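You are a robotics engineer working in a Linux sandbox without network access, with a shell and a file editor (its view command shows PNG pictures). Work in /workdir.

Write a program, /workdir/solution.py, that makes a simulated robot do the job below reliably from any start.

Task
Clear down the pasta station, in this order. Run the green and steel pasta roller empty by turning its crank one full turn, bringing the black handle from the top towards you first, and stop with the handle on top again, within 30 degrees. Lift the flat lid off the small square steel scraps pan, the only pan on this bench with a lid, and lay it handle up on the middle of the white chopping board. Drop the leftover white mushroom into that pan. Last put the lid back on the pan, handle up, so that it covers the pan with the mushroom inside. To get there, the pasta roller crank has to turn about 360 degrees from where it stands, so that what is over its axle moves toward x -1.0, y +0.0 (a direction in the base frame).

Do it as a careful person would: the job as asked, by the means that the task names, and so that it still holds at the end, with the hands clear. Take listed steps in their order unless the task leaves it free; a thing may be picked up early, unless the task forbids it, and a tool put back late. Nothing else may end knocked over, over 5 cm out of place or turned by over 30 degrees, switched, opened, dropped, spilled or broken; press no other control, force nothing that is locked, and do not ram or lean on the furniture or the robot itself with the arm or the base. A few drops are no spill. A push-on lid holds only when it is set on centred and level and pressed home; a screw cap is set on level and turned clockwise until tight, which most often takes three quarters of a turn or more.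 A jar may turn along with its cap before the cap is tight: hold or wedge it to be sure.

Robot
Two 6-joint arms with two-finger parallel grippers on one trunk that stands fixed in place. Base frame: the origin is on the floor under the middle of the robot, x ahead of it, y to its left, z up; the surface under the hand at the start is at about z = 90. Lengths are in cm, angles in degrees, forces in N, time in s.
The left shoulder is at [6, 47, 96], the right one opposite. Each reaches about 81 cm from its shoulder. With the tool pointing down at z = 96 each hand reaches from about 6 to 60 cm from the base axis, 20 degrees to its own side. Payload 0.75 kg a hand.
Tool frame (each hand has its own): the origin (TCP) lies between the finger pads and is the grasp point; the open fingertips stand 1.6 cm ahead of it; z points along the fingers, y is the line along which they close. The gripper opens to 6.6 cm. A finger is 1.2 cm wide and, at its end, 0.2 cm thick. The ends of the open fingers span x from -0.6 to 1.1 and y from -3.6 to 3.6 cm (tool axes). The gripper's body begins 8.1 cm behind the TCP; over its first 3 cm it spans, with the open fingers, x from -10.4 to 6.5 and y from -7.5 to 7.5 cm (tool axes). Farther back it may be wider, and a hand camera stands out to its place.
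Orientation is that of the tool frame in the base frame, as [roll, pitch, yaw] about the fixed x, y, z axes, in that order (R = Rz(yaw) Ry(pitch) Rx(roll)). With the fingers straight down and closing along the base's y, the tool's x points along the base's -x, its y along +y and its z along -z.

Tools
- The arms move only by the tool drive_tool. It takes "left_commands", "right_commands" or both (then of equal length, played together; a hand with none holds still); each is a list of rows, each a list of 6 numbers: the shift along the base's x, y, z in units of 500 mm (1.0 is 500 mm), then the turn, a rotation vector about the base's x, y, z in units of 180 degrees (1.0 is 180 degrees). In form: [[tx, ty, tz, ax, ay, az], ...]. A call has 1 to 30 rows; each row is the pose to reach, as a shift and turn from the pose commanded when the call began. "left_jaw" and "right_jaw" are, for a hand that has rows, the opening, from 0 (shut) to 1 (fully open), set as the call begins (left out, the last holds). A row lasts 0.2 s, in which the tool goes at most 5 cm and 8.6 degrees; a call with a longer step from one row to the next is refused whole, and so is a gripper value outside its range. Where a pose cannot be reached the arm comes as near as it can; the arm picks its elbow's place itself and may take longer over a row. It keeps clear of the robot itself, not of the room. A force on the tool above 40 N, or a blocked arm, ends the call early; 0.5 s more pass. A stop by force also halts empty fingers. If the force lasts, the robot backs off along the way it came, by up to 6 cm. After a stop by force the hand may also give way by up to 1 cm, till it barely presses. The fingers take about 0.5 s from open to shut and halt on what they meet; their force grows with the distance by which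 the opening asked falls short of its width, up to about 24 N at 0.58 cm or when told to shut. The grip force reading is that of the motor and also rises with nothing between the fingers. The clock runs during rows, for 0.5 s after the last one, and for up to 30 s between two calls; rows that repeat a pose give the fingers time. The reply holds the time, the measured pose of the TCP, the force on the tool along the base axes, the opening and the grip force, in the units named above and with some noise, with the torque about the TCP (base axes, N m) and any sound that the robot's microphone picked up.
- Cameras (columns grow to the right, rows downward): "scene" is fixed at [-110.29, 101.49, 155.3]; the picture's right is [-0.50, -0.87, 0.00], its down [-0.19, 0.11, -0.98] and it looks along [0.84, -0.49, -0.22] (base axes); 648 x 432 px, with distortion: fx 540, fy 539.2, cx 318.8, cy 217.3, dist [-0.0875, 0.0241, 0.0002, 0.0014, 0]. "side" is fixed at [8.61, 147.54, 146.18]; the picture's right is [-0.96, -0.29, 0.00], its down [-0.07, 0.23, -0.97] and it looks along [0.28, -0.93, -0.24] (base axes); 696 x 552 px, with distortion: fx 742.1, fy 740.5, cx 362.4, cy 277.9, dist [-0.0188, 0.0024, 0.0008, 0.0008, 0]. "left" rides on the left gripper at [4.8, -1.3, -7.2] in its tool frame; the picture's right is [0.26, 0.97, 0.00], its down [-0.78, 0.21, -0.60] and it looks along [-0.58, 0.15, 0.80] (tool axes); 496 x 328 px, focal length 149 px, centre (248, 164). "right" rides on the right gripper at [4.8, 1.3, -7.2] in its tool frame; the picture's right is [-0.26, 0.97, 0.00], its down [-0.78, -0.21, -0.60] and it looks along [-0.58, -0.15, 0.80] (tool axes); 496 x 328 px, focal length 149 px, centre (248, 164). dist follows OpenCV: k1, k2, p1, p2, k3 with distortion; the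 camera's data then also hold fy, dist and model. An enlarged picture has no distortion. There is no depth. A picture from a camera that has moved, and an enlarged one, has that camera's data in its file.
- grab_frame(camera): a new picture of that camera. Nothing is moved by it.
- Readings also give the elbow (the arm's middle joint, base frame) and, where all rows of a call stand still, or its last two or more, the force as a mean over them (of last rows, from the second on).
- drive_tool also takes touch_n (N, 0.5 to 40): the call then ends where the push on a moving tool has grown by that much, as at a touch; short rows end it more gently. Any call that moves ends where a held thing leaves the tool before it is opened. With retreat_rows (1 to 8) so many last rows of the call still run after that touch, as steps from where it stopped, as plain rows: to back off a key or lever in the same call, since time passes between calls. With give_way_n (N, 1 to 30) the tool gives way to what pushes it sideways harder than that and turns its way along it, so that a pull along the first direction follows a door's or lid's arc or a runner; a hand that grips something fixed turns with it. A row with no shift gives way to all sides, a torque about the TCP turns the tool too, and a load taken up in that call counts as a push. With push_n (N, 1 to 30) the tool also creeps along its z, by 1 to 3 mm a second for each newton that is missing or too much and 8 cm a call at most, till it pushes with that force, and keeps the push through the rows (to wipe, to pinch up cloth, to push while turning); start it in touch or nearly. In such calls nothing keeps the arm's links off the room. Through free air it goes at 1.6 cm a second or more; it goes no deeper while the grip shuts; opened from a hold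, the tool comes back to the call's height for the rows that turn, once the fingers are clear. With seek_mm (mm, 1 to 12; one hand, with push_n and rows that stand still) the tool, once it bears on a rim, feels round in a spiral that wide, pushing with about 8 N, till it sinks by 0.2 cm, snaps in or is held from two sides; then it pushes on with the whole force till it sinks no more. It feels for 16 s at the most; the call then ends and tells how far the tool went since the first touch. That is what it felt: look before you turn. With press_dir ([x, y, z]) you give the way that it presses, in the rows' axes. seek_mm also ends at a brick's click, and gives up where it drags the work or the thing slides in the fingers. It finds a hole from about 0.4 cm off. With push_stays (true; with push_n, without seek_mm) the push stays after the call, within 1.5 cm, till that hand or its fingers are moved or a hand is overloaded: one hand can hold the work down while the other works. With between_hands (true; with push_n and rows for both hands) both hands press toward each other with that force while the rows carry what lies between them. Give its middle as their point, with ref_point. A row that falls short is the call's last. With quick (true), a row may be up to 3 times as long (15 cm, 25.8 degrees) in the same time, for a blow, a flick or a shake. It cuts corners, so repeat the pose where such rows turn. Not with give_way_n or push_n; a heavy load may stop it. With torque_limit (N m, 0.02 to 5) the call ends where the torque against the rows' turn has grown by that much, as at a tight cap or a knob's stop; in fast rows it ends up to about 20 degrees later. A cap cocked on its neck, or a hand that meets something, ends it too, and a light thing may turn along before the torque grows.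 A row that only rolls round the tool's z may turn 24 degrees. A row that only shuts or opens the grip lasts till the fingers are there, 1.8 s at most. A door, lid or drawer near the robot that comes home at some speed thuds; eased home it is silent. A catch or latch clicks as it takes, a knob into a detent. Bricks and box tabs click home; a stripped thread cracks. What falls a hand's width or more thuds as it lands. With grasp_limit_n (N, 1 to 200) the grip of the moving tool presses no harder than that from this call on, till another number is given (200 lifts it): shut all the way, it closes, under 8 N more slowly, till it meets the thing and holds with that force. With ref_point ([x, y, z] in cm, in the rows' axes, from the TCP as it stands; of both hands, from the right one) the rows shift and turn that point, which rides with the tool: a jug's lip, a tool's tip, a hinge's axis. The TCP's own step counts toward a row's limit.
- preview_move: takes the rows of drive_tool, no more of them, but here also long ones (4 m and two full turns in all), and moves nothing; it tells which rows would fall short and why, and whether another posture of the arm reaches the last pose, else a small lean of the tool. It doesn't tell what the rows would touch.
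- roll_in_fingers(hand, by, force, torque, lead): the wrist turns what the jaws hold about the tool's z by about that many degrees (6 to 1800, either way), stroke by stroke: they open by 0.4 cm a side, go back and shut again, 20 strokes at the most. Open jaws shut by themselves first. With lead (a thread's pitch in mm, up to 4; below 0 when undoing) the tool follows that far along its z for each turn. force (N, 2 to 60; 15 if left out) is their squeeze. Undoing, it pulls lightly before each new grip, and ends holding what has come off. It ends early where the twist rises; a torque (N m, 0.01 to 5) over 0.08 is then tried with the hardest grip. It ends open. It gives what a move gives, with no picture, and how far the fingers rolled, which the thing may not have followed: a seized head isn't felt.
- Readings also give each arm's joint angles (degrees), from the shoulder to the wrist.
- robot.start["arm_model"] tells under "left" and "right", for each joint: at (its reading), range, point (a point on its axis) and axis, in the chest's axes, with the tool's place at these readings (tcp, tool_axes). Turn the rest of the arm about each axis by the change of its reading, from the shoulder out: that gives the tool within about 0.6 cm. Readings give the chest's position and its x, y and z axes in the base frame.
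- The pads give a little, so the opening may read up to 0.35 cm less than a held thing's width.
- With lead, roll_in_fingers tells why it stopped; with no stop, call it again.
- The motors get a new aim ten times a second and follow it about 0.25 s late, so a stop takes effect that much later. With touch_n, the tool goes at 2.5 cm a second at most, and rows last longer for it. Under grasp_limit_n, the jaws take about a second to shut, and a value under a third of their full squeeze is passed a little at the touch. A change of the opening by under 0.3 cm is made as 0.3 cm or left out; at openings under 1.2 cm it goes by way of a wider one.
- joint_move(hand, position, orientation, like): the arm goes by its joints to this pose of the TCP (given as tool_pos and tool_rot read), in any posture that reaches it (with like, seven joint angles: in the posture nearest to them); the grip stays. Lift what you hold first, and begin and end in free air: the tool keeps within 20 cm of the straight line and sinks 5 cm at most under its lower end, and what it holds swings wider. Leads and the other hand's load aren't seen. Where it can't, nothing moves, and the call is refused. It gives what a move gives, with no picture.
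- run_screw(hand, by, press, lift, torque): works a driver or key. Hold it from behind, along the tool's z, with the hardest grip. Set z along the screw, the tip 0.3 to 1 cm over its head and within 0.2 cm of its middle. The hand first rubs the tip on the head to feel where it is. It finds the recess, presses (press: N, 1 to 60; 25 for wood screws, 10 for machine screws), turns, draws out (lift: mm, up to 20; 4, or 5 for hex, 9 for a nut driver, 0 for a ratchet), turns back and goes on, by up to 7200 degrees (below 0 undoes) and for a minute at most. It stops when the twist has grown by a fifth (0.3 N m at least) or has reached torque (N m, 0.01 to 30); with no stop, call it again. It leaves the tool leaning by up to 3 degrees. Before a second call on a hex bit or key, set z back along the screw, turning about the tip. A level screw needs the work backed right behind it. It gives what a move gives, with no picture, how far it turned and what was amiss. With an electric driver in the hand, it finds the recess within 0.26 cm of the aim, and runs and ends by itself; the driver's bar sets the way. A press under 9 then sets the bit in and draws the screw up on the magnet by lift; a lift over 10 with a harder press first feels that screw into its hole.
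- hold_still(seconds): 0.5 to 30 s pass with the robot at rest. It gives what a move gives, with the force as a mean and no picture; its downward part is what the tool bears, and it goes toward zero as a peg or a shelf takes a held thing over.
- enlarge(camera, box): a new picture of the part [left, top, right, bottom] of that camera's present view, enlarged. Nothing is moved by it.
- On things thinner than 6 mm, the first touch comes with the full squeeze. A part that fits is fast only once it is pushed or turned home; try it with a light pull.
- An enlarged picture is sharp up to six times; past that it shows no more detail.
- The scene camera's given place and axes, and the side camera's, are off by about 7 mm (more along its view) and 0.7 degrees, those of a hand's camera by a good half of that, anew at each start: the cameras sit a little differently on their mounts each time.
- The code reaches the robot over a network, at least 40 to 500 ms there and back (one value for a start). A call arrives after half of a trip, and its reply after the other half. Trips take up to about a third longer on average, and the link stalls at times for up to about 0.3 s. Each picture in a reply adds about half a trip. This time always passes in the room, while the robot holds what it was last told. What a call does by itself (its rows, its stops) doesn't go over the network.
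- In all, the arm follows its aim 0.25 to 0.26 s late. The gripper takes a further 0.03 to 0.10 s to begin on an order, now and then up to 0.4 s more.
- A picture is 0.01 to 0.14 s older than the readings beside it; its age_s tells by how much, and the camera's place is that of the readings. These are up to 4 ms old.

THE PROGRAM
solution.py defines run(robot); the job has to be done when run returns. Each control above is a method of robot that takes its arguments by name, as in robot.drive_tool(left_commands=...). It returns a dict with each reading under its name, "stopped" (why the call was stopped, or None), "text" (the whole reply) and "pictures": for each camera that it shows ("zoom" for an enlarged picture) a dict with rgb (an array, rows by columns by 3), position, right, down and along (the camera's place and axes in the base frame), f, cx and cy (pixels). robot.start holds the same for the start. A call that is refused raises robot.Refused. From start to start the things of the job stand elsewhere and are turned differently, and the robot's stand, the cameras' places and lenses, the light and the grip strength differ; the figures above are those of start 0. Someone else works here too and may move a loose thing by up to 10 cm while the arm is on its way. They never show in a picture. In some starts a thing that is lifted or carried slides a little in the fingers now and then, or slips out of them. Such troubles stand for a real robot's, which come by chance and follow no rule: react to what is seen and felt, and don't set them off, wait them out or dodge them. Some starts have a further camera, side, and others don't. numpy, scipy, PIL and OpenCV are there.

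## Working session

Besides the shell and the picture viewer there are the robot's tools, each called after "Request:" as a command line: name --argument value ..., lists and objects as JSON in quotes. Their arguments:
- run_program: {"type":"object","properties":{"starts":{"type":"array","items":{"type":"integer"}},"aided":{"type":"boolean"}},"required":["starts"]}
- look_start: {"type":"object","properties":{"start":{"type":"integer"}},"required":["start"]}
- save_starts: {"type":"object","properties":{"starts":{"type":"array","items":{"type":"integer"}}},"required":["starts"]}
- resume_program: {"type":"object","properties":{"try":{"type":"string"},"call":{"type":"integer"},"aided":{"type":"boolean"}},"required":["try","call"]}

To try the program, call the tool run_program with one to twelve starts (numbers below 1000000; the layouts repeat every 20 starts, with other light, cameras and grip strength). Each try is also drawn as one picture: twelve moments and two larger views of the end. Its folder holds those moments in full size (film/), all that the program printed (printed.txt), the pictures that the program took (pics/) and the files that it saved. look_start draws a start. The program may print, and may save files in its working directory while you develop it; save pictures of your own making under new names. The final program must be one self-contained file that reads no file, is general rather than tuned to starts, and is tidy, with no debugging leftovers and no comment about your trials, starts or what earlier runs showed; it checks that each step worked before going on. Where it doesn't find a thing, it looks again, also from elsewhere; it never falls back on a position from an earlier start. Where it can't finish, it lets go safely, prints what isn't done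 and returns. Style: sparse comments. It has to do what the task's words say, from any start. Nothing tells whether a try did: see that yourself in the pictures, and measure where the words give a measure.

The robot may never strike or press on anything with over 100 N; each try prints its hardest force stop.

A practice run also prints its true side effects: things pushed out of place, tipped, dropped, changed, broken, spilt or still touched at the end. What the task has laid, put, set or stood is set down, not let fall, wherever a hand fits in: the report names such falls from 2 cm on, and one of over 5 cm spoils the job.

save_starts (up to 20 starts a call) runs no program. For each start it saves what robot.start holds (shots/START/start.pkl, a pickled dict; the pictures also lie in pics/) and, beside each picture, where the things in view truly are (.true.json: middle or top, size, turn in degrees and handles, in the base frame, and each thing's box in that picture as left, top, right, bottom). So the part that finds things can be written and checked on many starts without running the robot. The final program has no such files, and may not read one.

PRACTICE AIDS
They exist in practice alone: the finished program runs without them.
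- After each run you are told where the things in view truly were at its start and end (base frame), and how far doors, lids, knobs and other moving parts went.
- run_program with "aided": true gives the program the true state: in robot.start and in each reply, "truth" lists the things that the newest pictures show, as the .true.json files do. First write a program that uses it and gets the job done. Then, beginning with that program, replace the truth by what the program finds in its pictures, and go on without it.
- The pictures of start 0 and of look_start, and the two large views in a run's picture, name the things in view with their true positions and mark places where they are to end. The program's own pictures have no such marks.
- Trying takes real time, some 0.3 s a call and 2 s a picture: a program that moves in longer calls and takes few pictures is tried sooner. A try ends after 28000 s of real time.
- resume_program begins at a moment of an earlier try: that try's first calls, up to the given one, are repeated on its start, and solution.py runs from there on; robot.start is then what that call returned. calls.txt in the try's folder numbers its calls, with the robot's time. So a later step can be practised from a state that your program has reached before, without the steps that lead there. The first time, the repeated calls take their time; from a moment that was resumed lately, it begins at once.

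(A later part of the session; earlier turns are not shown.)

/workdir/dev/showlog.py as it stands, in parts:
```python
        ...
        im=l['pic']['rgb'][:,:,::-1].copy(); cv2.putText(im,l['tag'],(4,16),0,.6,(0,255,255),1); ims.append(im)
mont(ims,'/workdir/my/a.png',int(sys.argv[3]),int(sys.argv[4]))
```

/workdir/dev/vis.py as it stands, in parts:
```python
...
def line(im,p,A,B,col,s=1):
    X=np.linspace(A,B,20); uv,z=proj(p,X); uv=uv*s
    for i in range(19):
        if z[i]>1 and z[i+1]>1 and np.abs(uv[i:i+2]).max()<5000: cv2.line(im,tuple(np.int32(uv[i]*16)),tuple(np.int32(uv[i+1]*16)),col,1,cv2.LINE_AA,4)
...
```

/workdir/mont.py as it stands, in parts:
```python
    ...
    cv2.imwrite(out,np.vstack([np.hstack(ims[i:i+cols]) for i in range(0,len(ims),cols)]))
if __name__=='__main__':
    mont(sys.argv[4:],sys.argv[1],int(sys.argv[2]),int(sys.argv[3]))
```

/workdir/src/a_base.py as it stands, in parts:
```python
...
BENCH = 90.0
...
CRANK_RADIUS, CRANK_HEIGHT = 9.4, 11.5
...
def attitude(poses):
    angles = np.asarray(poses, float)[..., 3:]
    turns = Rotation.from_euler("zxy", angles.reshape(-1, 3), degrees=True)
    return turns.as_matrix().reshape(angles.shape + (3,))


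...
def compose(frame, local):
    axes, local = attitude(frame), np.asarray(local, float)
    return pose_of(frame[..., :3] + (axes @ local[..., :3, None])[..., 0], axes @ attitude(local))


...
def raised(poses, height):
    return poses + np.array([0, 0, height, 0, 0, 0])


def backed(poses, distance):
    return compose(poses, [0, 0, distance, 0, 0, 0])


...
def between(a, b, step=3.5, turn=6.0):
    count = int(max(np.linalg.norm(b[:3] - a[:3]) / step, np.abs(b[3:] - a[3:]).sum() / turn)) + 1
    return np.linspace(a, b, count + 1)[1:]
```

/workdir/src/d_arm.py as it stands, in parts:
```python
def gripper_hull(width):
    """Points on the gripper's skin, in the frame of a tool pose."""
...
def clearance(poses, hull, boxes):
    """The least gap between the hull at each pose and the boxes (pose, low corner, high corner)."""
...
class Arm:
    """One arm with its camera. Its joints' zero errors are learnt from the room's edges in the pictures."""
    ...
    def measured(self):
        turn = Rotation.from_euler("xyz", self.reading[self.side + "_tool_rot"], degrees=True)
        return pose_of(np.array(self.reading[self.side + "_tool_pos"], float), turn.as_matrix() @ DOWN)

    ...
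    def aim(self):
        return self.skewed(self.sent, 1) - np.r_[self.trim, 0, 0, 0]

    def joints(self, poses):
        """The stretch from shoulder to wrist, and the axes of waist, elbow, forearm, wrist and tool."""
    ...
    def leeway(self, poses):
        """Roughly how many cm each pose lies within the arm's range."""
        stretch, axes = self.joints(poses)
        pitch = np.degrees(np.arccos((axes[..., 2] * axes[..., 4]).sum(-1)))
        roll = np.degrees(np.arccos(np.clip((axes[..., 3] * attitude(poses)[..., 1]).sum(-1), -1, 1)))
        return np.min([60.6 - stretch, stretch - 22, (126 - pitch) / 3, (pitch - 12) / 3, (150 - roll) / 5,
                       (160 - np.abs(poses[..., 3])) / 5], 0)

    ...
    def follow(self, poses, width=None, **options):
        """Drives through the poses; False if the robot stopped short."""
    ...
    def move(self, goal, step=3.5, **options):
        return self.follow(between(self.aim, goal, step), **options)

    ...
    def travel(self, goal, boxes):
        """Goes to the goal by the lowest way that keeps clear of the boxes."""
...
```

```bash
cd /workdir/src && cat > t_fric.py <<'E'
def run(robot):
    bench=(np.zeros(6),np.array([-99,-199,0]),np.array([199,199,BENCH]))
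    for side,sg in(('left',1),('right',-1)):
        L=Arm(robot,side,np.eye(3))
        def at(st,z=112,az=-50*sg,t=45):
            r=np.sqrt(st**2-(z+20*np.cos(np.radians(t))-96)**2)+20*np.sin(np.radians(t))
            return compose(np.r_[L.shoulder[:2],0,az,0,0],[r,0,z,0,0,-t])
        L.travel(at(42),[bench])
        o=[]
        for st in (46,50,53,55,57,58.5,59.5,58.5,57,55,53,50,46):
            ok=L.move(at(st,z=108),step=2); F=np.array(L.reading[side+'_wrist_force']); e=L.pose-L.aim
            o.append('%s:%.0f%s(%.1f)'%(st,np.linalg.norm(F),'' if ok else 'STOP',e[2]))
        print(side,*o)
        o=[]
        L.move(at(56,z=108))
        for dz in (1,2,3,5,7,5,3,2,1,0):
            ok=L.move(raised(at(56,z=108),dz)); F=np.array(L.reading[side+'_wrist_force']); e=L.pose-L.aim
            o.append('%s:%.0f%s(%.1f)'%(dz,np.linalg.norm(F),'' if ok else 'STOP',e[2]))
        print('  updown',*o)
        if side=='left':
            roller=np.r_[68.5,51,101.5,0,0,0]
            def grips(angles,tilts):
                a=np.radians(angles); return compose(roller,np.stack(np.broadcast_arrays(-CRANK_RADIUS*np.sin(a),-10.8,CRANK_RADIUS*np.cos(a),-90,20,-tilts),-1))
            L.travel(backed(grips(250,55),10),[bench,(np.r_[58,19,96,0,0,0],np.array([-9,-9,-6]),np.array([9,9,4]))])
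            for t0,t1 in((55,85),(70,85)):
                o=[]
                for f in np.linspace(0,1,7):
                    ok=L.move(grips(250+50*f,t0+(t1-t0)*f)); F=np.array(L.reading[side+'_wrist_force']); e=L.pose-L.aim
                    o.append('%.0f:%.0f%s%s'%(L.joints(L.aim)[0],F[0],'' if ok else 'STOP',e[:3].round(1)))
                print('  stroke',*o)
            L.move(backed(L.aim,12)); L.travel(np.array([25,50,122,0,0,-20.]),[bench])
E
cat a_base.py b_view.py d_arm.py t_fric.py > ../solution.py
```

```text
(no output)
```

Request:
run_program --starts '[2,4]' --aided true

```text
start 2: the program ran to its end; ended at 102 s after 69 calls; force stops 0; side effects: none; picture: runs/009_start2/film.png
truly, at the start (base frame, cm): pasta roller crank middle [63.5, 41.9, 108.9], turned to 0.0 degrees (shut 0.0, open 360.0); sixth-size lid middle [53.0, 14.0, 98.1], turned 0.0 degrees; white prep board middle [51.0, -15.0, 90.6], turned 90.0 degrees; mushroom middle [38.1, 25.5, 91.5], turned 107.0 degrees; sixth-size pan middle [53.0, 14.0, 93.2], turned 0.0 degrees; ramekin of garlic oil middle [42.0, -63.0, 92.0], turned 0.0 degrees; pizza base middle [49.0, -45.0, 90.3], turned 0.0 degrees; measuring jug middle [48.0, -75.0, 97.2], turned 90.0 degrees
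truly, at the end (base frame, cm): pasta roller crank middle [59.4, 41.9, 107.7], turned to 33.7 degrees (shut 0.0, open 360.0); sixth-size lid middle [53.0, 14.0, 98.1], turned 0.0 degrees; white prep board middle [51.0, -15.0, 90.6], turned 90.0 degrees; mushroom middle [38.1, 25.5, 91.5], turned 107.0 degrees; sixth-size pan middle [53.0, 14.0, 93.2], turned 0.0 degrees; egg middle [69.2, -16.0, 93.9], turned 40.0 degrees; egg middle [74.7, -10.5, 93.8], turned 79.0 degrees; egg tray middle [72.0, -16.0, 91.4], turned 0.0 degrees; egg middle [74.8, -21.5, 93.9], turned 0.0 degrees; front pasta roll middle [59.3, 57.0, 101.5], turned to -33.7 degrees (shut 0.0, open 360.0); back pasta roll middle [63.5, 57.0, 101.5], turned to 33.7 degrees (shut 0.0, open 360.0)
truly, parts that move: pasta roller crank turns from 0 (shut) to 360 (open) degrees: 0 at the start, -6.2 to 33.7 on the way, 33.7 at the end; stand mixer speed dial turns from 0 (shut) to 120 (open) degrees: 0 at the start, 0 to 0 on the way, 0 at the end; stand mixer head turns from 0 (shut) to 50 (open) degrees: 0 at the start, 0 to 0 on the way, -0 at the end; front pasta roll turns from 0 (shut) to 360 (open) degrees: 0 at the start, -33.7 to 6.2 on the way, -33.7 at the end; back pasta roll turns from 0 (shut) to 360 (open) degrees: 0 at the start, -6.2 to 33.7 on the way, 33.7 at the end; stand mixer beater turns from 0 (shut) to 180 (open) degrees: 0 at the start, 0 to 0 on the way, 0 at the end
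left 46:15(-0.5) 50:19(-0.5) 53:21(-0.6) 55:16(-0.6) 57:27(-0.6) 58.5:31(-0.6) 59.5:33(-0.6) 58.5:37(-3.2) 57:33(-3.0) 55:29(-2.8) 53:25(-2.5) 50:22(-2.2) 46:19(-1.9)
  updown 1:26(-0.7) 2:27(-0.7) 3:29(-0.6) 5:30(-0.5) 7:33(-0.6) 5:36(-3.0) 3:33(-2.8) 2:32(-2.8) 1:31(-2.9) 0:30(-2.8)
  stroke 59:-31[-0.6  0.2 -0.3] 59:10[-0.2  0.2 -0.9] 58:11[-0.2  0.2 -2. ] 57:30[-0.1  0.2 -3.6] 57:29[ 0.   0.4 -3.6] 56:25[ 0.2  0.4 -3.6] 55:22[ 0.3  0.2 -3.4]
  stroke 56:-21[-0.4  0.1 -0.5] 56:-22[-0.4  0.1 -0.9] 56:-20[-0.3  0.2 -1.2] 56:8[-0.  0. -2.] 56:26[ 0.1  0.1 -3.6] 56:27[ 0.1  0.2 -3.5] 55:27[ 0.2  0.  -3.4]
right 46:16(-0.8) 50:20(-0.4) 53:23(-0.5) 55:26(-0.7) 57:26(-0.8) 58.5:34(-0.9) 59.5:36(-0.8) 58.5:37(-3.2) 57:34(-3.0) 55:29(-2.7) 53:27(-2.5) 50:23(-2.1) 46:21(-1.6)
  updown 1:29(-0.7) 2:30(-0.8) 3:31(-0.8) 5:33(-0.8) 7:36(-0.9) 5:38(-3.2) 3:35(-3.0) 2:34(-3.0) 1:33(-3.0) 0:32(-2.8)

start 4: the program ran to its end; ended at 103 s after 69 calls; force stops 4, the hardest at 72 N; side effects: none; picture: runs/009_start4/film.png
truly, at the start (base frame, cm): pasta roller crank middle [68.5, 46.9, 108.9], turned to 0.0 degrees (shut 0.0, open 360.0); sixth-size lid middle [58.0, 19.0, 98.1], turned 0.0 degrees; white prep board middle [56.0, -10.0, 90.6], turned 90.0 degrees; mushroom middle [55.2, 41.4, 91.5], turned 96.0 degrees; sixth-size pan middle [58.0, 19.0, 93.2], turned 0.0 degrees; ramekin of garlic oil middle [47.0, -58.0, 92.0], turned 0.0 degrees; pizza base middle [54.0, -40.0, 90.3], turned 0.0 degrees; measuring jug middle [53.0, -70.0, 97.2], turned 90.0 degrees
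truly, at the end (base frame, cm): pasta roller crank middle [68.5, 46.9, 108.9], turned to 0.0 degrees (shut 0.0, open 360.0); sixth-size lid middle [58.0, 19.0, 98.1], turned 0.0 degrees; white prep board middle [56.0, -10.0, 90.6], turned 90.0 degrees; mushroom middle [55.2, 41.4, 91.5], turned 96.0 degrees; sixth-size pan middle [58.0, 19.0, 93.2], turned 0.0 degrees; egg middle [74.2, -11.0, 93.9], turned 40.0 degrees; egg tray middle [77.0, -11.0, 91.4], turned 0.0 degrees; egg middle [79.7, -5.5, 93.8], turned 79.0 degrees; egg middle [79.8, -16.5, 93.9], turned 0.0 degrees; pizza base middle [54.0, -40.0, 90.3], turned 0.0 degrees
truly, parts that move: pasta roller crank turns from 0 (shut) to 360 (open) degrees: 0 at the start, 0 to 0 on the way, 0 at the end; stand mixer speed dial turns from 0 (shut) to 120 (open) degrees: 0 at the start, 0 to 0 on the way, 0 at the end; stand mixer head turns from 0 (shut) to 50 (open) degrees: 0 at the start, 0 to 0 on the way, -0 at the end; back pasta roll turns from 0 (shut) to 360 (open) degrees: 0 at the start, 0 to 0 on the way, 0 at the end; front pasta roll turns from 0 (shut) to 360 (open) degrees: 0 at the start, 0 to 0 on the way, 0 at the end; stand mixer beater turns from 0 (shut) to 180 (open) degrees: 0 at the start, -0.8 to 0 on the way, -0.8 at the end
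left 46:16(-0.7) 50:20(-0.6) 53:23(-0.6) 55:27(-0.8) 57:30(-0.8) 58.5:35(-0.8) 59.5:35(-0.8) 58.5:37(-3.0) 57:34(-2.8) 55:28(-2.5) 53:26(-2.3) 50:22(-2.0) 46:19(-1.5)
  updown 1:29(-0.9) 2:29(-0.9) 3:32(-0.8) 5:33(-0.8) 7:35(-0.7) 5:37(-2.7) 3:34(-2.7) 2:33(-2.8) 1:32(-2.8) 0:31(-2.7)
  stroke 58:25STOP[0. 0. 0.] 58:-18STOP[0. 0. 0.] 58:-30[-0.5 -0.2 -2.9] 57:-4[-0.1  0.2 -4.4] 57:20[ 0.3  0.4 -5.9] 56:-17STOP[0. 0. 0.] 55:25[ 0.7 -0.  -1.2]
  stroke 56:-26[-0.1 -0.2  1. ] 56:-9STOP[0. 0. 0.] 56:-11[-0.2 -0.2 -0.8] 56:-10[-0.1 -0.2 -2. ] 56:9[ 0.2 -0.1 -3.1] 56:18[ 0.4  0.1 -1.8] 55:27[ 0.5  0.  -1.6]
right 46:16(-0.6) 50:19(-0.6) 53:22(-0.7) 55:26(-0.7) 57:29(-0.7) 58.5:32(-0.8) 59.5:36(-0.8) 58.5:38(-3.2) 57:34(-3.1) 55:30(-2.8) 53:27(-2.6) 50:22(-2.2) 46:20(-1.8)
  updown 1:28(-0.7) 2:30(-0.7) 3:31(-0.6) 5:33(-0.6) 7:34(-0.6) 5:37(-2.9) 3:35(-2.9) 2:34(-2.9) 1:32(-2.9) 0:31(-2.9)
```

```bash
cd /workdir/src && cat > t_sag.py <<'E'
import pickle
def run(robot):
    T={t['name']:t for t in robot.start['truth']}; pv=np.r_[T['pasta roller crank']['pivot'],0,0,0]
    B=lambda lo,hi,p=np.zeros(6):(p,np.array(lo),np.array(hi))
    boxes=[B([-99,-199,0],[199,199,92]),B([-8,-9,-12],[30,30,11],pv),B([10,-30,-12],[60,0,25],pv),B([-20,-41,-12],[0,-23,-1.5],pv),B([2,-199,-12],[60,-30,3],pv),B([-30,-199,-12],[60,-110,4],pv)]
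    dice=np.random.default_rng(int(pv[0]+pv[1])); log=[]
    for side,sg in(('left',1),('right',-1)):
        L=Arm(robot,side,np.eye(3)); home=L.aim.copy()
        L.travel(np.array([35,25*sg,115,-30*sg,0,-30.]),boxes); n=0
        while n<130:
            size=dice.choice([.3,.7,1.5,3,8]); g=L.aim+dice.normal(size=6)*size*np.array([1,1,1,4,1.5,2])*(dice.random(6)<.7)
            if not(L.leeway(g)>3 and L.joints(g)[0]>36 and g[2]<120 and g[0]>25 and -25<g[1]*sg<50 and -110<g[3]*sg<20 and abs(g[4])<30 and -75<g[5]<5): continue
            P=between(L.aim,g,dice.choice([1,3.5]))
            if clearance(P,gripper_hull(6.6),boxes).min()<4.5: continue
            ok=L.follow(P); n+=1
            log.append((side,P,L.measured(),ok,L.reading[side+'_wrist_force'],L.reading[side+'_joint angles']))
        L.travel(np.array([25,50*sg,122,0,0,-20.]),boxes)
    pickle.dump(log,open('sag.pkl','wb')); print(sum(not l[3] for l in log))
E
cat a_base.py b_view.py d_arm.py t_sag.py > ../solution.py
```

```text
(no output)
```

Request:
run_program --starts '[4,5,13]' --aided true

```text
start 4: the program ran to its end; ended at 369 s after 264 calls; force stops 0; side effects: none; picture: runs/010_start4/film.png
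truly, at the start (base frame, cm): pasta roller crank middle [68.5, 46.9, 108.9], turned to 0.0 degrees (shut 0.0, open 360.0); sixth-size lid middle [58.0, 19.0, 98.1], turned 0.0 degrees; white prep board middle [56.0, -10.0, 90.6], turned 90.0 degrees; mushroom middle [55.2, 41.4, 91.5], turned 96.0 degrees; sixth-size pan middle [58.0, 19.0, 93.2], turned 0.0 degrees; ramekin of garlic oil middle [47.0, -58.0, 92.0], turned 0.0 degrees; pizza base middle [54.0, -40.0, 90.3], turned 0.0 degrees; measuring jug middle [53.0, -70.0, 97.2], turned 90.0 degrees
truly, at the end (base frame, cm): pasta roller crank middle [68.5, 46.9, 108.9], turned to 0.0 degrees (shut 0.0, open 360.0); sixth-size lid middle [58.0, 19.0, 98.1], turned 0.0 degrees; white prep board middle [56.0, -10.0, 90.6], turned 90.0 degrees; mushroom middle [55.2, 41.4, 91.5], turned 96.0 degrees; sixth-size pan middle [58.0, 19.0, 93.2], turned 0.0 degrees; ramekin of garlic oil middle [47.0, -58.0, 92.0], turned 0.0 degrees; measuring jug middle [53.0, -70.0, 97.2], turned 90.0 degrees; pizza base middle [54.0, -40.0, 90.3], turned 0.0 degrees
truly, parts that move: pasta roller crank turns from 0 (shut) to 360 (open) degrees: 0 at the start, 0 to 0 on the way, 0 at the end; front pasta roll turns from 0 (shut) to 360 (open) degrees: 0 at the start, 0 to 0 on the way, 0 at the end; back pasta roll turns from 0 (shut) to 360 (open) degrees: 0 at the start, 0 to 0 on the way, 0 at the end; stand mixer speed dial turns from 0 (shut) to 120 (open) degrees: 0 at the start, 0 to 0 on the way, 0 at the end; stand mixer head turns from 0 (shut) to 50 (open) degrees: 0 at the start, 0 to 0 on the way, 0 at the end
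0

start 5: the program ran to its end; ended at 443 s after 265 calls; force stops 0; side effects: none; picture: runs/010_start5/film.png
truly, at the start (base frame, cm): pasta roller crank middle [58.5, 36.9, 108.9], turned to 0.0 degrees (shut 0.0, open 360.0); sixth-size lid middle [48.0, 9.0, 98.1], turned 0.0 degrees; white prep board middle [46.0, -20.0, 90.6], turned 90.0 degrees; mushroom middle [47.0, 38.2, 91.5], turned 107.0 degrees; sixth-size pan middle [48.0, 9.0, 93.2], turned 0.0 degrees; pizza base middle [44.0, -50.0, 90.3], turned 0.0 degrees; ramekin of garlic oil middle [37.0, -68.0, 92.0], turned 0.0 degrees; measuring jug middle [43.0, -80.0, 97.2], turned 90.0 degrees; front pasta roll middle [54.3, 52.0, 101.5], turned to 0.0 degrees (shut 0.0, open 360.0); washed lettuce heart middle [67.2, -46.0, 92.4], turned 30.0 degrees; washed lettuce heart middle [67.3, -55.1, 92.4], turned 15.0 degrees; third-size pan middle [67.0, -55.0, 93.2], turned 90.0 degrees
truly, at the end (base frame, cm): pasta roller crank middle [58.5, 36.9, 108.9], turned to 0.0 degrees (shut 0.0, open 360.0); sixth-size lid middle [48.0, 9.0, 98.1], turned 0.0 degrees; white prep board middle [46.0, -20.0, 90.6], turned 90.0 degrees; mushroom middle [47.0, 38.2, 91.5], turned 107.0 degrees; sixth-size pan middle [48.0, 9.0, 93.2], turned 0.0 degrees; front pasta roll middle [54.3, 52.0, 101.5], turned to 0.0 degrees (shut 0.0, open 360.0); pizza base middle [44.0, -50.0, 90.3], turned 0.0 degrees; ramekin of garlic oil middle [37.0, -68.0, 92.0], turned 0.0 degrees; back pasta roll middle [58.5, 52.0, 101.5], turned to 0.0 degrees (shut 0.0, open 360.0); measuring jug middle [43.0, -80.0, 97.2], turned 90.0 degrees
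truly, parts that move: pasta roller crank turns from 0 (shut) to 360 (open) degrees: 0 at the start, 0 to 0 on the way, 0 at the end; front pasta roll turns from 0 (shut) to 360 (open) degrees: 0 at the start, 0 to 0 on the way, 0 at the end; back pasta roll turns from 0 (shut) to 360 (open) degrees: 0 at the start, 0 to 0 on the way, 0 at the end; stand mixer speed dial turns from 0 (shut) to 120 (open) degrees: 0 at the start, 0 to 0 on the way, 0 at the end; stand mixer head turns from 0 (shut) to 50 (open) degrees: 0 at the start, 0 to 0 on the way, 0 at the end; stand mixer beater turns from 0 (shut) to 180 (open) degrees: 0 at the start, 0 to 0 on the way, 0 at the end
0

start 13: the program ran to its end; ended at 352 s after 265 calls; force stops 0; side effects: none; picture: runs/010_start13/film.png
truly, at the start (base frame, cm): pasta roller crank middle [58.5, 46.9, 108.9], turned to 0.0 degrees (shut 0.0, open 360.0); sixth-size lid middle [48.0, 19.0, 98.1], turned 0.0 degrees; white prep board middle [46.0, -10.0, 90.6], turned 90.0 degrees; mushroom middle [41.5, 36.7, 91.5], turned -103.0 degrees; sixth-size pan middle [48.0, 19.0, 93.2], turned 0.0 degrees; ramekin of garlic oil middle [37.0, -58.0, 92.0], turned 0.0 degrees; pizza base middle [44.0, -40.0, 90.3], turned 0.0 degrees; measuring jug middle [43.0, -70.0, 97.2], turned 90.0 degrees; front pasta roll middle [54.3, 62.0, 101.5], turned to 0.0 degrees (shut 0.0, open 360.0); washed lettuce heart middle [67.3, -45.1, 92.4], turned 15.0 degrees; back pasta roll middle [58.5, 62.0, 101.5], turned to 0.0 degrees (shut 0.0, open 360.0); third-size pan middle [67.0, -45.0, 93.2], turned 90.0 degrees; washed lettuce heart middle [66.9, -54.1, 92.4], turned 0.0 degrees
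truly, at the end (base frame, cm): pasta roller crank middle [58.5, 46.9, 108.9], turned to 0.0 degrees (shut 0.0, open 360.0); sixth-size lid middle [48.0, 19.0, 98.1], turned 0.0 degrees; white prep board middle [46.0, -10.0, 90.6], turned 90.0 degrees; mushroom middle [41.5, 36.7, 91.5], turned -103.0 degrees; sixth-size pan middle [48.0, 19.0, 93.2], turned 0.0 degrees; ramekin of garlic oil middle [37.0, -58.0, 92.0], turned 0.0 degrees; measuring jug middle [43.0, -70.0, 97.2], turned 90.0 degrees; pizza base middle [44.0, -40.0, 90.3], turned 0.0 degrees; front pasta roll middle [54.3, 62.0, 101.5], turned to 0.0 degrees (shut 0.0, open 360.0); back pasta roll middle [58.5, 62.0, 101.5], turned to 0.0 degrees (shut 0.0, open 360.0)
truly, parts that move: pasta roller crank turns from 0 (shut) to 360 (open) degrees: 0 at the start, 0 to 0 on the way, 0 at the end; front pasta roll turns from 0 (shut) to 360 (open) degrees: 0 at the start, 0 to 0 on the way, 0 at the end; back pasta roll turns from 0 (shut) to 360 (open) degrees: 0 at the start, 0 to 0 on the way, 0 at the end; stand mixer speed dial turns from 0 (shut) to 120 (open) degrees: 0 at the start, 0 to 0 on the way, 0 at the end; stand mixer head turns from 0 (shut) to 50 (open) degrees: 0 at the start, 0 to 0 on the way, 0 at the end
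0
```

```bash
cd /workdir/src && cat > ../dev/sag.py <<'E'
import pickle,sys
exec(open('/workdir/src/a_base.py').read())
def ik(poses,sh):
    A=attitude(poses); w=poses[...,:3]+20*A[...,2]-sh; D=np.linalg.norm(w,axis=-1)
    waist=np.arctan2(w[...,1],w[...,0]); rise=np.arcsin(w[...,2]/D)
    up=rise+np.arccos(np.minimum((D**2+30.6**2-900)/(61.2*D),1)); fo=rise-np.arccos(np.minimum((D**2-30.6**2+900)/(60*D),1))
    F=Rotation.from_euler('ZY',np.stack([waist,-fo],-1).reshape(-1,2)).as_matrix()
    T=A.reshape(-1,3,3)@np.array([[0,0,1],[0,1,0],[-1,0,0.]])
    e=Rotation.from_matrix(np.swapaxes(F,-1,-2)@T).as_euler('XYX')
    return np.degrees(np.c_[np.ravel(waist),np.ravel(up),np.ravel(fo-up),e])
def load(s,side):
    L=[l for l in pickle.load(open(f'/workdir/runs/010_start{s}/sag.pkl','rb')) if l[0]==side]; sh=np.array([6,47 if side=='left' else -47,96.])
    return L,sh,[ik(l[1],sh) for l in L],np.array([ik(l[2],sh)[0] for l in L])
if __name__=='__main__':
    im=np.full((6*150,6*300,3),255,np.uint8)
    for k,(s,side) in enumerate([(s,side) for s in(4,5,13) for side in('left','right')]):
        L,sh,C,M=load(s,side); c=np.array([x[-1] for x in C]); e=M-c
        if k==0: print(M[5].round(1),L[5][5])
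        d=c[1:]-M[:-1]
        for j in range(6):
            o=(j*300+150,k*150+75); cv2.line(im,(o[0]-140,o[1]),(o[0]+140,o[1]),(0,0,0)); cv2.line(im,(o[0],o[1]-70),(o[0],o[1]+70),(0,0,0))
            for x,y in zip(d[:,j],e[1:,j]): cv2.circle(im,(int(o[0]+np.clip(x*20,-140,140)),int(o[1]-np.clip(y*28,-72,72))),2,(200,0,0) if side=='left' else (0,0,200),-1)
    cv2.imwrite('/workdir/my/a.png',im)
E
python3 ../dev/sag.py
```

```text
[-14.8  80.9 -69.5 -18.1  93.3  25. ] [14.8, -2.1, 0.0, 80.8, 18.0, 93.2, -25.0]
```

View /workdir/my/a.png

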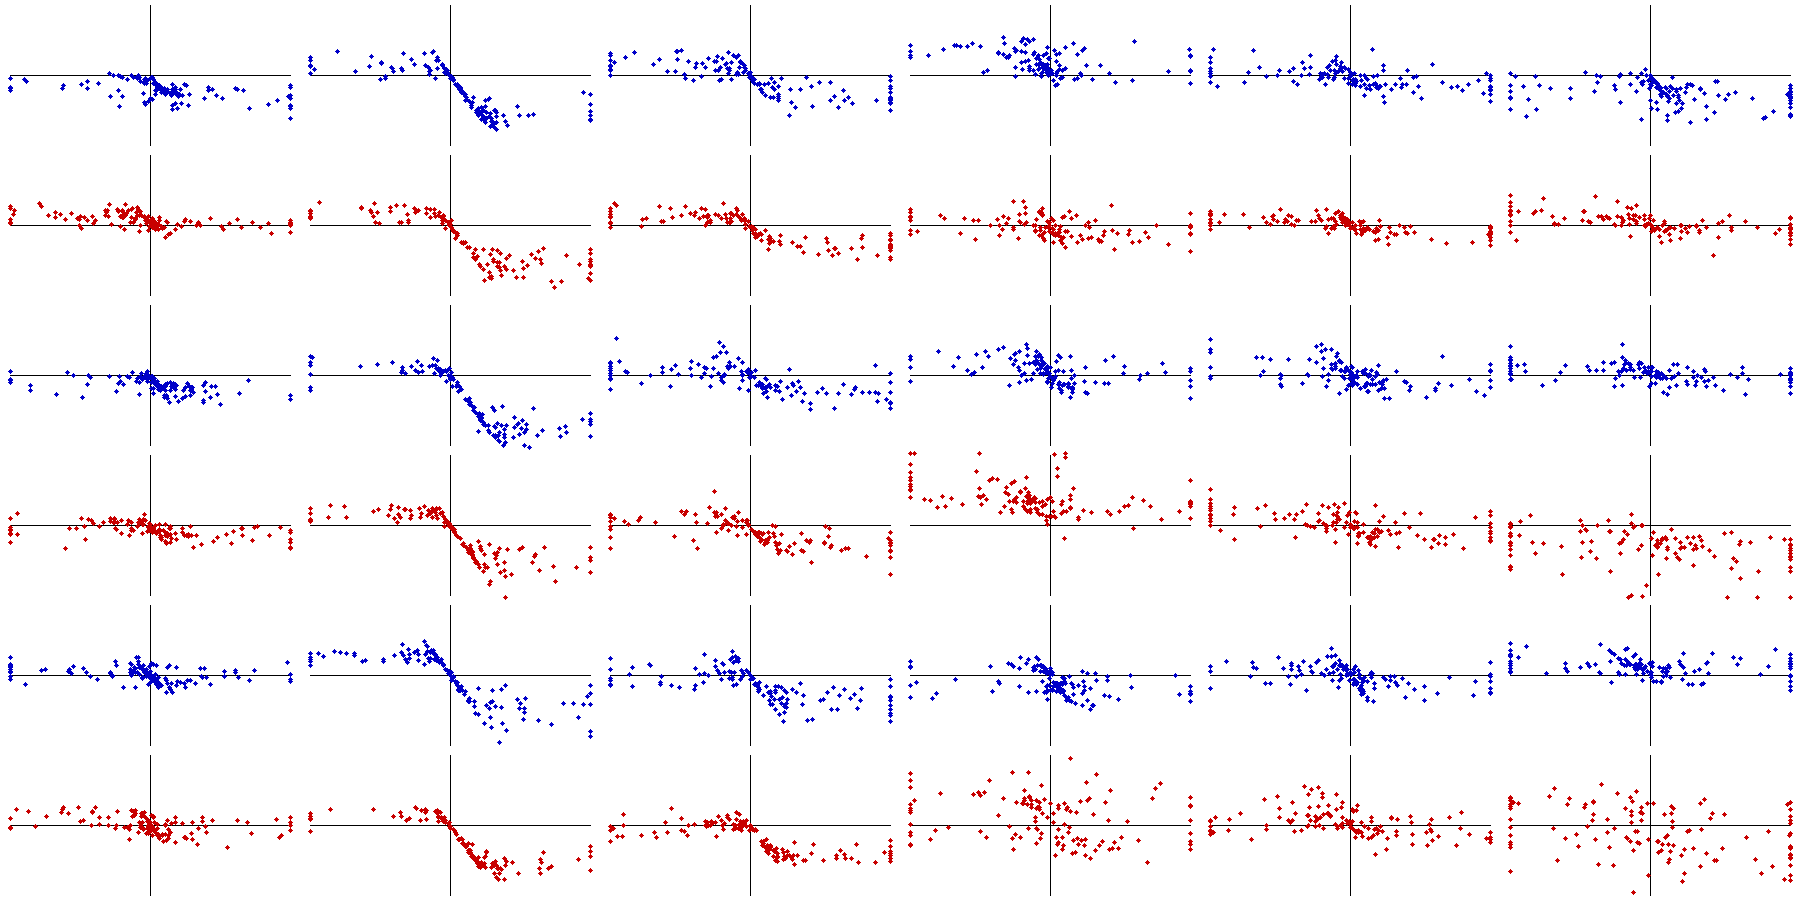

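```bash
cd /workdir/dev && cat > sag2.py <<'E'
from sag import *
from scipy.optimize import least_squares
def fk(q,sh):
    q=np.radians(q); U=Rotation.from_euler('ZY',np.c_[q[:,0],-q[:,1]]).as_matrix(); F=Rotation.from_euler('ZY',np.c_[q[:,0],-q[:,1]-q[:,2]]).as_matrix()
    T=F@Rotation.from_euler('XYX',q[:,3:]).as_matrix(); return sh+30.6*U[...,0]+30*F[...,0]+20*T[...,0]
def lever(q):
    q=np.radians(q); a=np.cos(q[:,1]); b=np.cos(q[:,1]+q[:,2]); c=b*np.cos(q[:,4])+np.sin(q[:,1]+q[:,2])*np.sin(q[:,4])*np.cos(q[:,3]); return a,b,c
def predict(x,C,M):
    out=[]
    for i in range(1,len(C)):
        q=M[i-1].copy(); a,b,c=lever(C[i]); t1=a*x[0]+b*x[1]+c*x[2]; t2=b*x[1]+c*x[2]
        for k,cmd in enumerate(C[i]):
            lo=np.array([-x[9],-x[3]-t1[k],-x[4]-x[11]*t2[k],-x[10],-x[10],-x[10]]); hi=np.array([x[9],x[5]+x[7]*t1[k],x[6]+x[8]*t2[k],x[10],x[10],x[10]])
            q=np.clip(q,cmd+lo,cmd+hi)
        out.append(q)
    return np.array(out)
D=[load(s,side) for s in(4,5,13) for side in('left','right')]
def res(x,D): return np.concatenate([((predict(x,C,M)-M[1:])*[1,1,.7,.1,.3,.05]).ravel() for L,sh,C,M in D])
x0=np.array([.8,.5,.2,.5,.3,.3,.3,.1,.1,.2,.2,1])
x=least_squares(res,x0,args=(D,),max_nfev=8).x; print(x.round(2))
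for L,sh,C,M in D:
    P=predict(x,C,M); c=np.array([k[-1] for k in C])[1:]
    e0=fk(M[1:],sh)-fk(c,sh); e1=fk(M[1:],sh)-fk(P,sh)
    print('raw',e0.mean(0).round(2),e0.std(0).round(2),'model',e1.mean(0).round(2),e1.std(0).round(2),np.abs(e1).max(0).round(1),'joint',(M[1:]-P).mean(0).round(1),(M[1:]-P).std(0).round(2))
E
python3 sag2.py
```

```text
[ 1.53  0.56  0.06  0.72 -1.06  0.62  1.23 -0.22 -1.89  0.23  0.25  3.28]
raw [ 0.11 -0.2  -0.51] [0.28 0.12 0.44] model [-0.   -0.15  0.04] [0.07 0.09 0.14] [0.3 0.3 0.4] joint [-0.5  0.   0.1  0.4 -0.1 -0.6] [0.3  0.2  0.29 0.4  0.29 0.42]
raw [ 0.01  0.15 -0.43] [0.21 0.24 0.45] model [-0.02  0.07  0.01] [0.07 0.07 0.09] [0.2 0.2 0.3] joint [ 0.1 -0.   0.1 -0.1 -0.   0.1] [0.2  0.15 0.21 0.33 0.19 0.27]
raw [ 0.03 -0.41 -0.69] [0.24 0.26 0.55] model [-0.05 -0.21 -0.05] [0.09 0.1  0.16] [0.3 0.4 0.7] joint [-0.3 -0.2  0.1  0.1  0.   0.1] [0.23 0.28 0.34 0.35 0.36 0.28]
raw [-0.02  0.12 -0.63] [0.24 0.18 0.54] model [-0.05  0.08 -0.05] [0.08 0.09 0.15] [0.3 0.3 0.5] joint [-0.2  0.   0.   0.9  0.  -0.8] [0.23 0.22 0.35 0.65 0.35 0.7 ]
raw [-0.11 -0.03 -0.37] [0.24 0.2  0.5 ] model [-0.1  -0.01 -0.01] [0.09 0.09 0.14] [0.3 0.3 0.6] joint [ 0.   0.2 -0.1 -0.2 -0.1  0.3] [0.25 0.19 0.32 0.37 0.29 0.34]
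raw [-0.11  0.06 -0.86] [0.22 0.18 0.48] model [-0.08  0.05 -0.08] [0.08 0.08 0.1 ] [0.3 0.3 0.3] joint [ 0.  -0.  -0.1  0.2  0.1 -0.3] [0.27 0.13 0.21 0.78 0.4  0.81]
```

```bash
cd /workdir/dev && cat > sag3.py <<'E'
exec(open('sag2.py').read().split('def predict')[0])
D=[load(s,side) for s in(4,5,13) for side in('left','right')]
def bounds(x,q):
    a,b,c=lever(q); r=30.3*(a+b); o=np.ones(len(q))
    lo=-np.c_[x[0]*o,x[1]+x[2]*r/50,x[3]+x[8]*b,x[4]*o,x[4]*o,x[4]*o]; hi=np.c_[x[0]*o,x[5]+x[6]*r/50,x[7]*o,x[4]*o,x[4]*o,x[4]*o]; return lo,hi
def predict(x,C,M):
    out=[]
    for i in range(1,len(C)):
        q=M[i-1].copy(); lo,hi=bounds(x,C[i])
        for k,cmd in enumerate(C[i]): q=np.clip(q,cmd+lo[k],cmd+hi[k])
        out.append(q)
    return np.array(out)
def res(x,D): return np.concatenate([np.r_[(fk(predict(x,C,M),sh)-fk(M[1:],sh)).ravel(),.3*((predict(x,C,M)-M[1:])*[1,1,.7,.1,.3,.05]).ravel()] for L,sh,C,M in D])
x=least_squares(lambda x:res(np.r_[x,0],D),[.2,.3,1.5,.7,.25,.4,0.1,.3],max_nfev=8).x; x=np.r_[x,0]; print(x.round(2))
for L,sh,C,M in D:
    e1=fk(M[1:],sh)-fk(predict(x,C,M),sh); print(e1.mean(0).round(2),e1.std(0).round(2),np.abs(e1).max(0).round(1))
print(np.percentile(np.concatenate([30.3*sum(lever(M)[:2]) for L,sh,C,M in D]),[0,10,50,90,100]))
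E
python3 sag3.py
```

```text
[ 0.2  -0.44  2.87  0.79  0.18  1.08 -1.06  0.12  0.  ]
[-0.   -0.15  0.07] [0.06 0.08 0.13] [0.3 0.3 0.4]
[-0.02  0.07  0.05] [0.07 0.07 0.08] [0.2 0.2 0.3]
[-0.06 -0.21  0.01] [0.09 0.09 0.15] [0.3 0.4 0.6]
[-0.06  0.09 -0.03] [0.08 0.08 0.13] [0.3 0.3 0.5]
[-0.1  -0.01  0.04] [0.09 0.08 0.13] [0.3 0.2 0.6]
[-0.09  0.04 -0.09] [0.07 0.07 0.1 ] [0.3 0.2 0.3]
[15.95254956 25.16182238 34.19539192 43.41188173 49.56500039]
```

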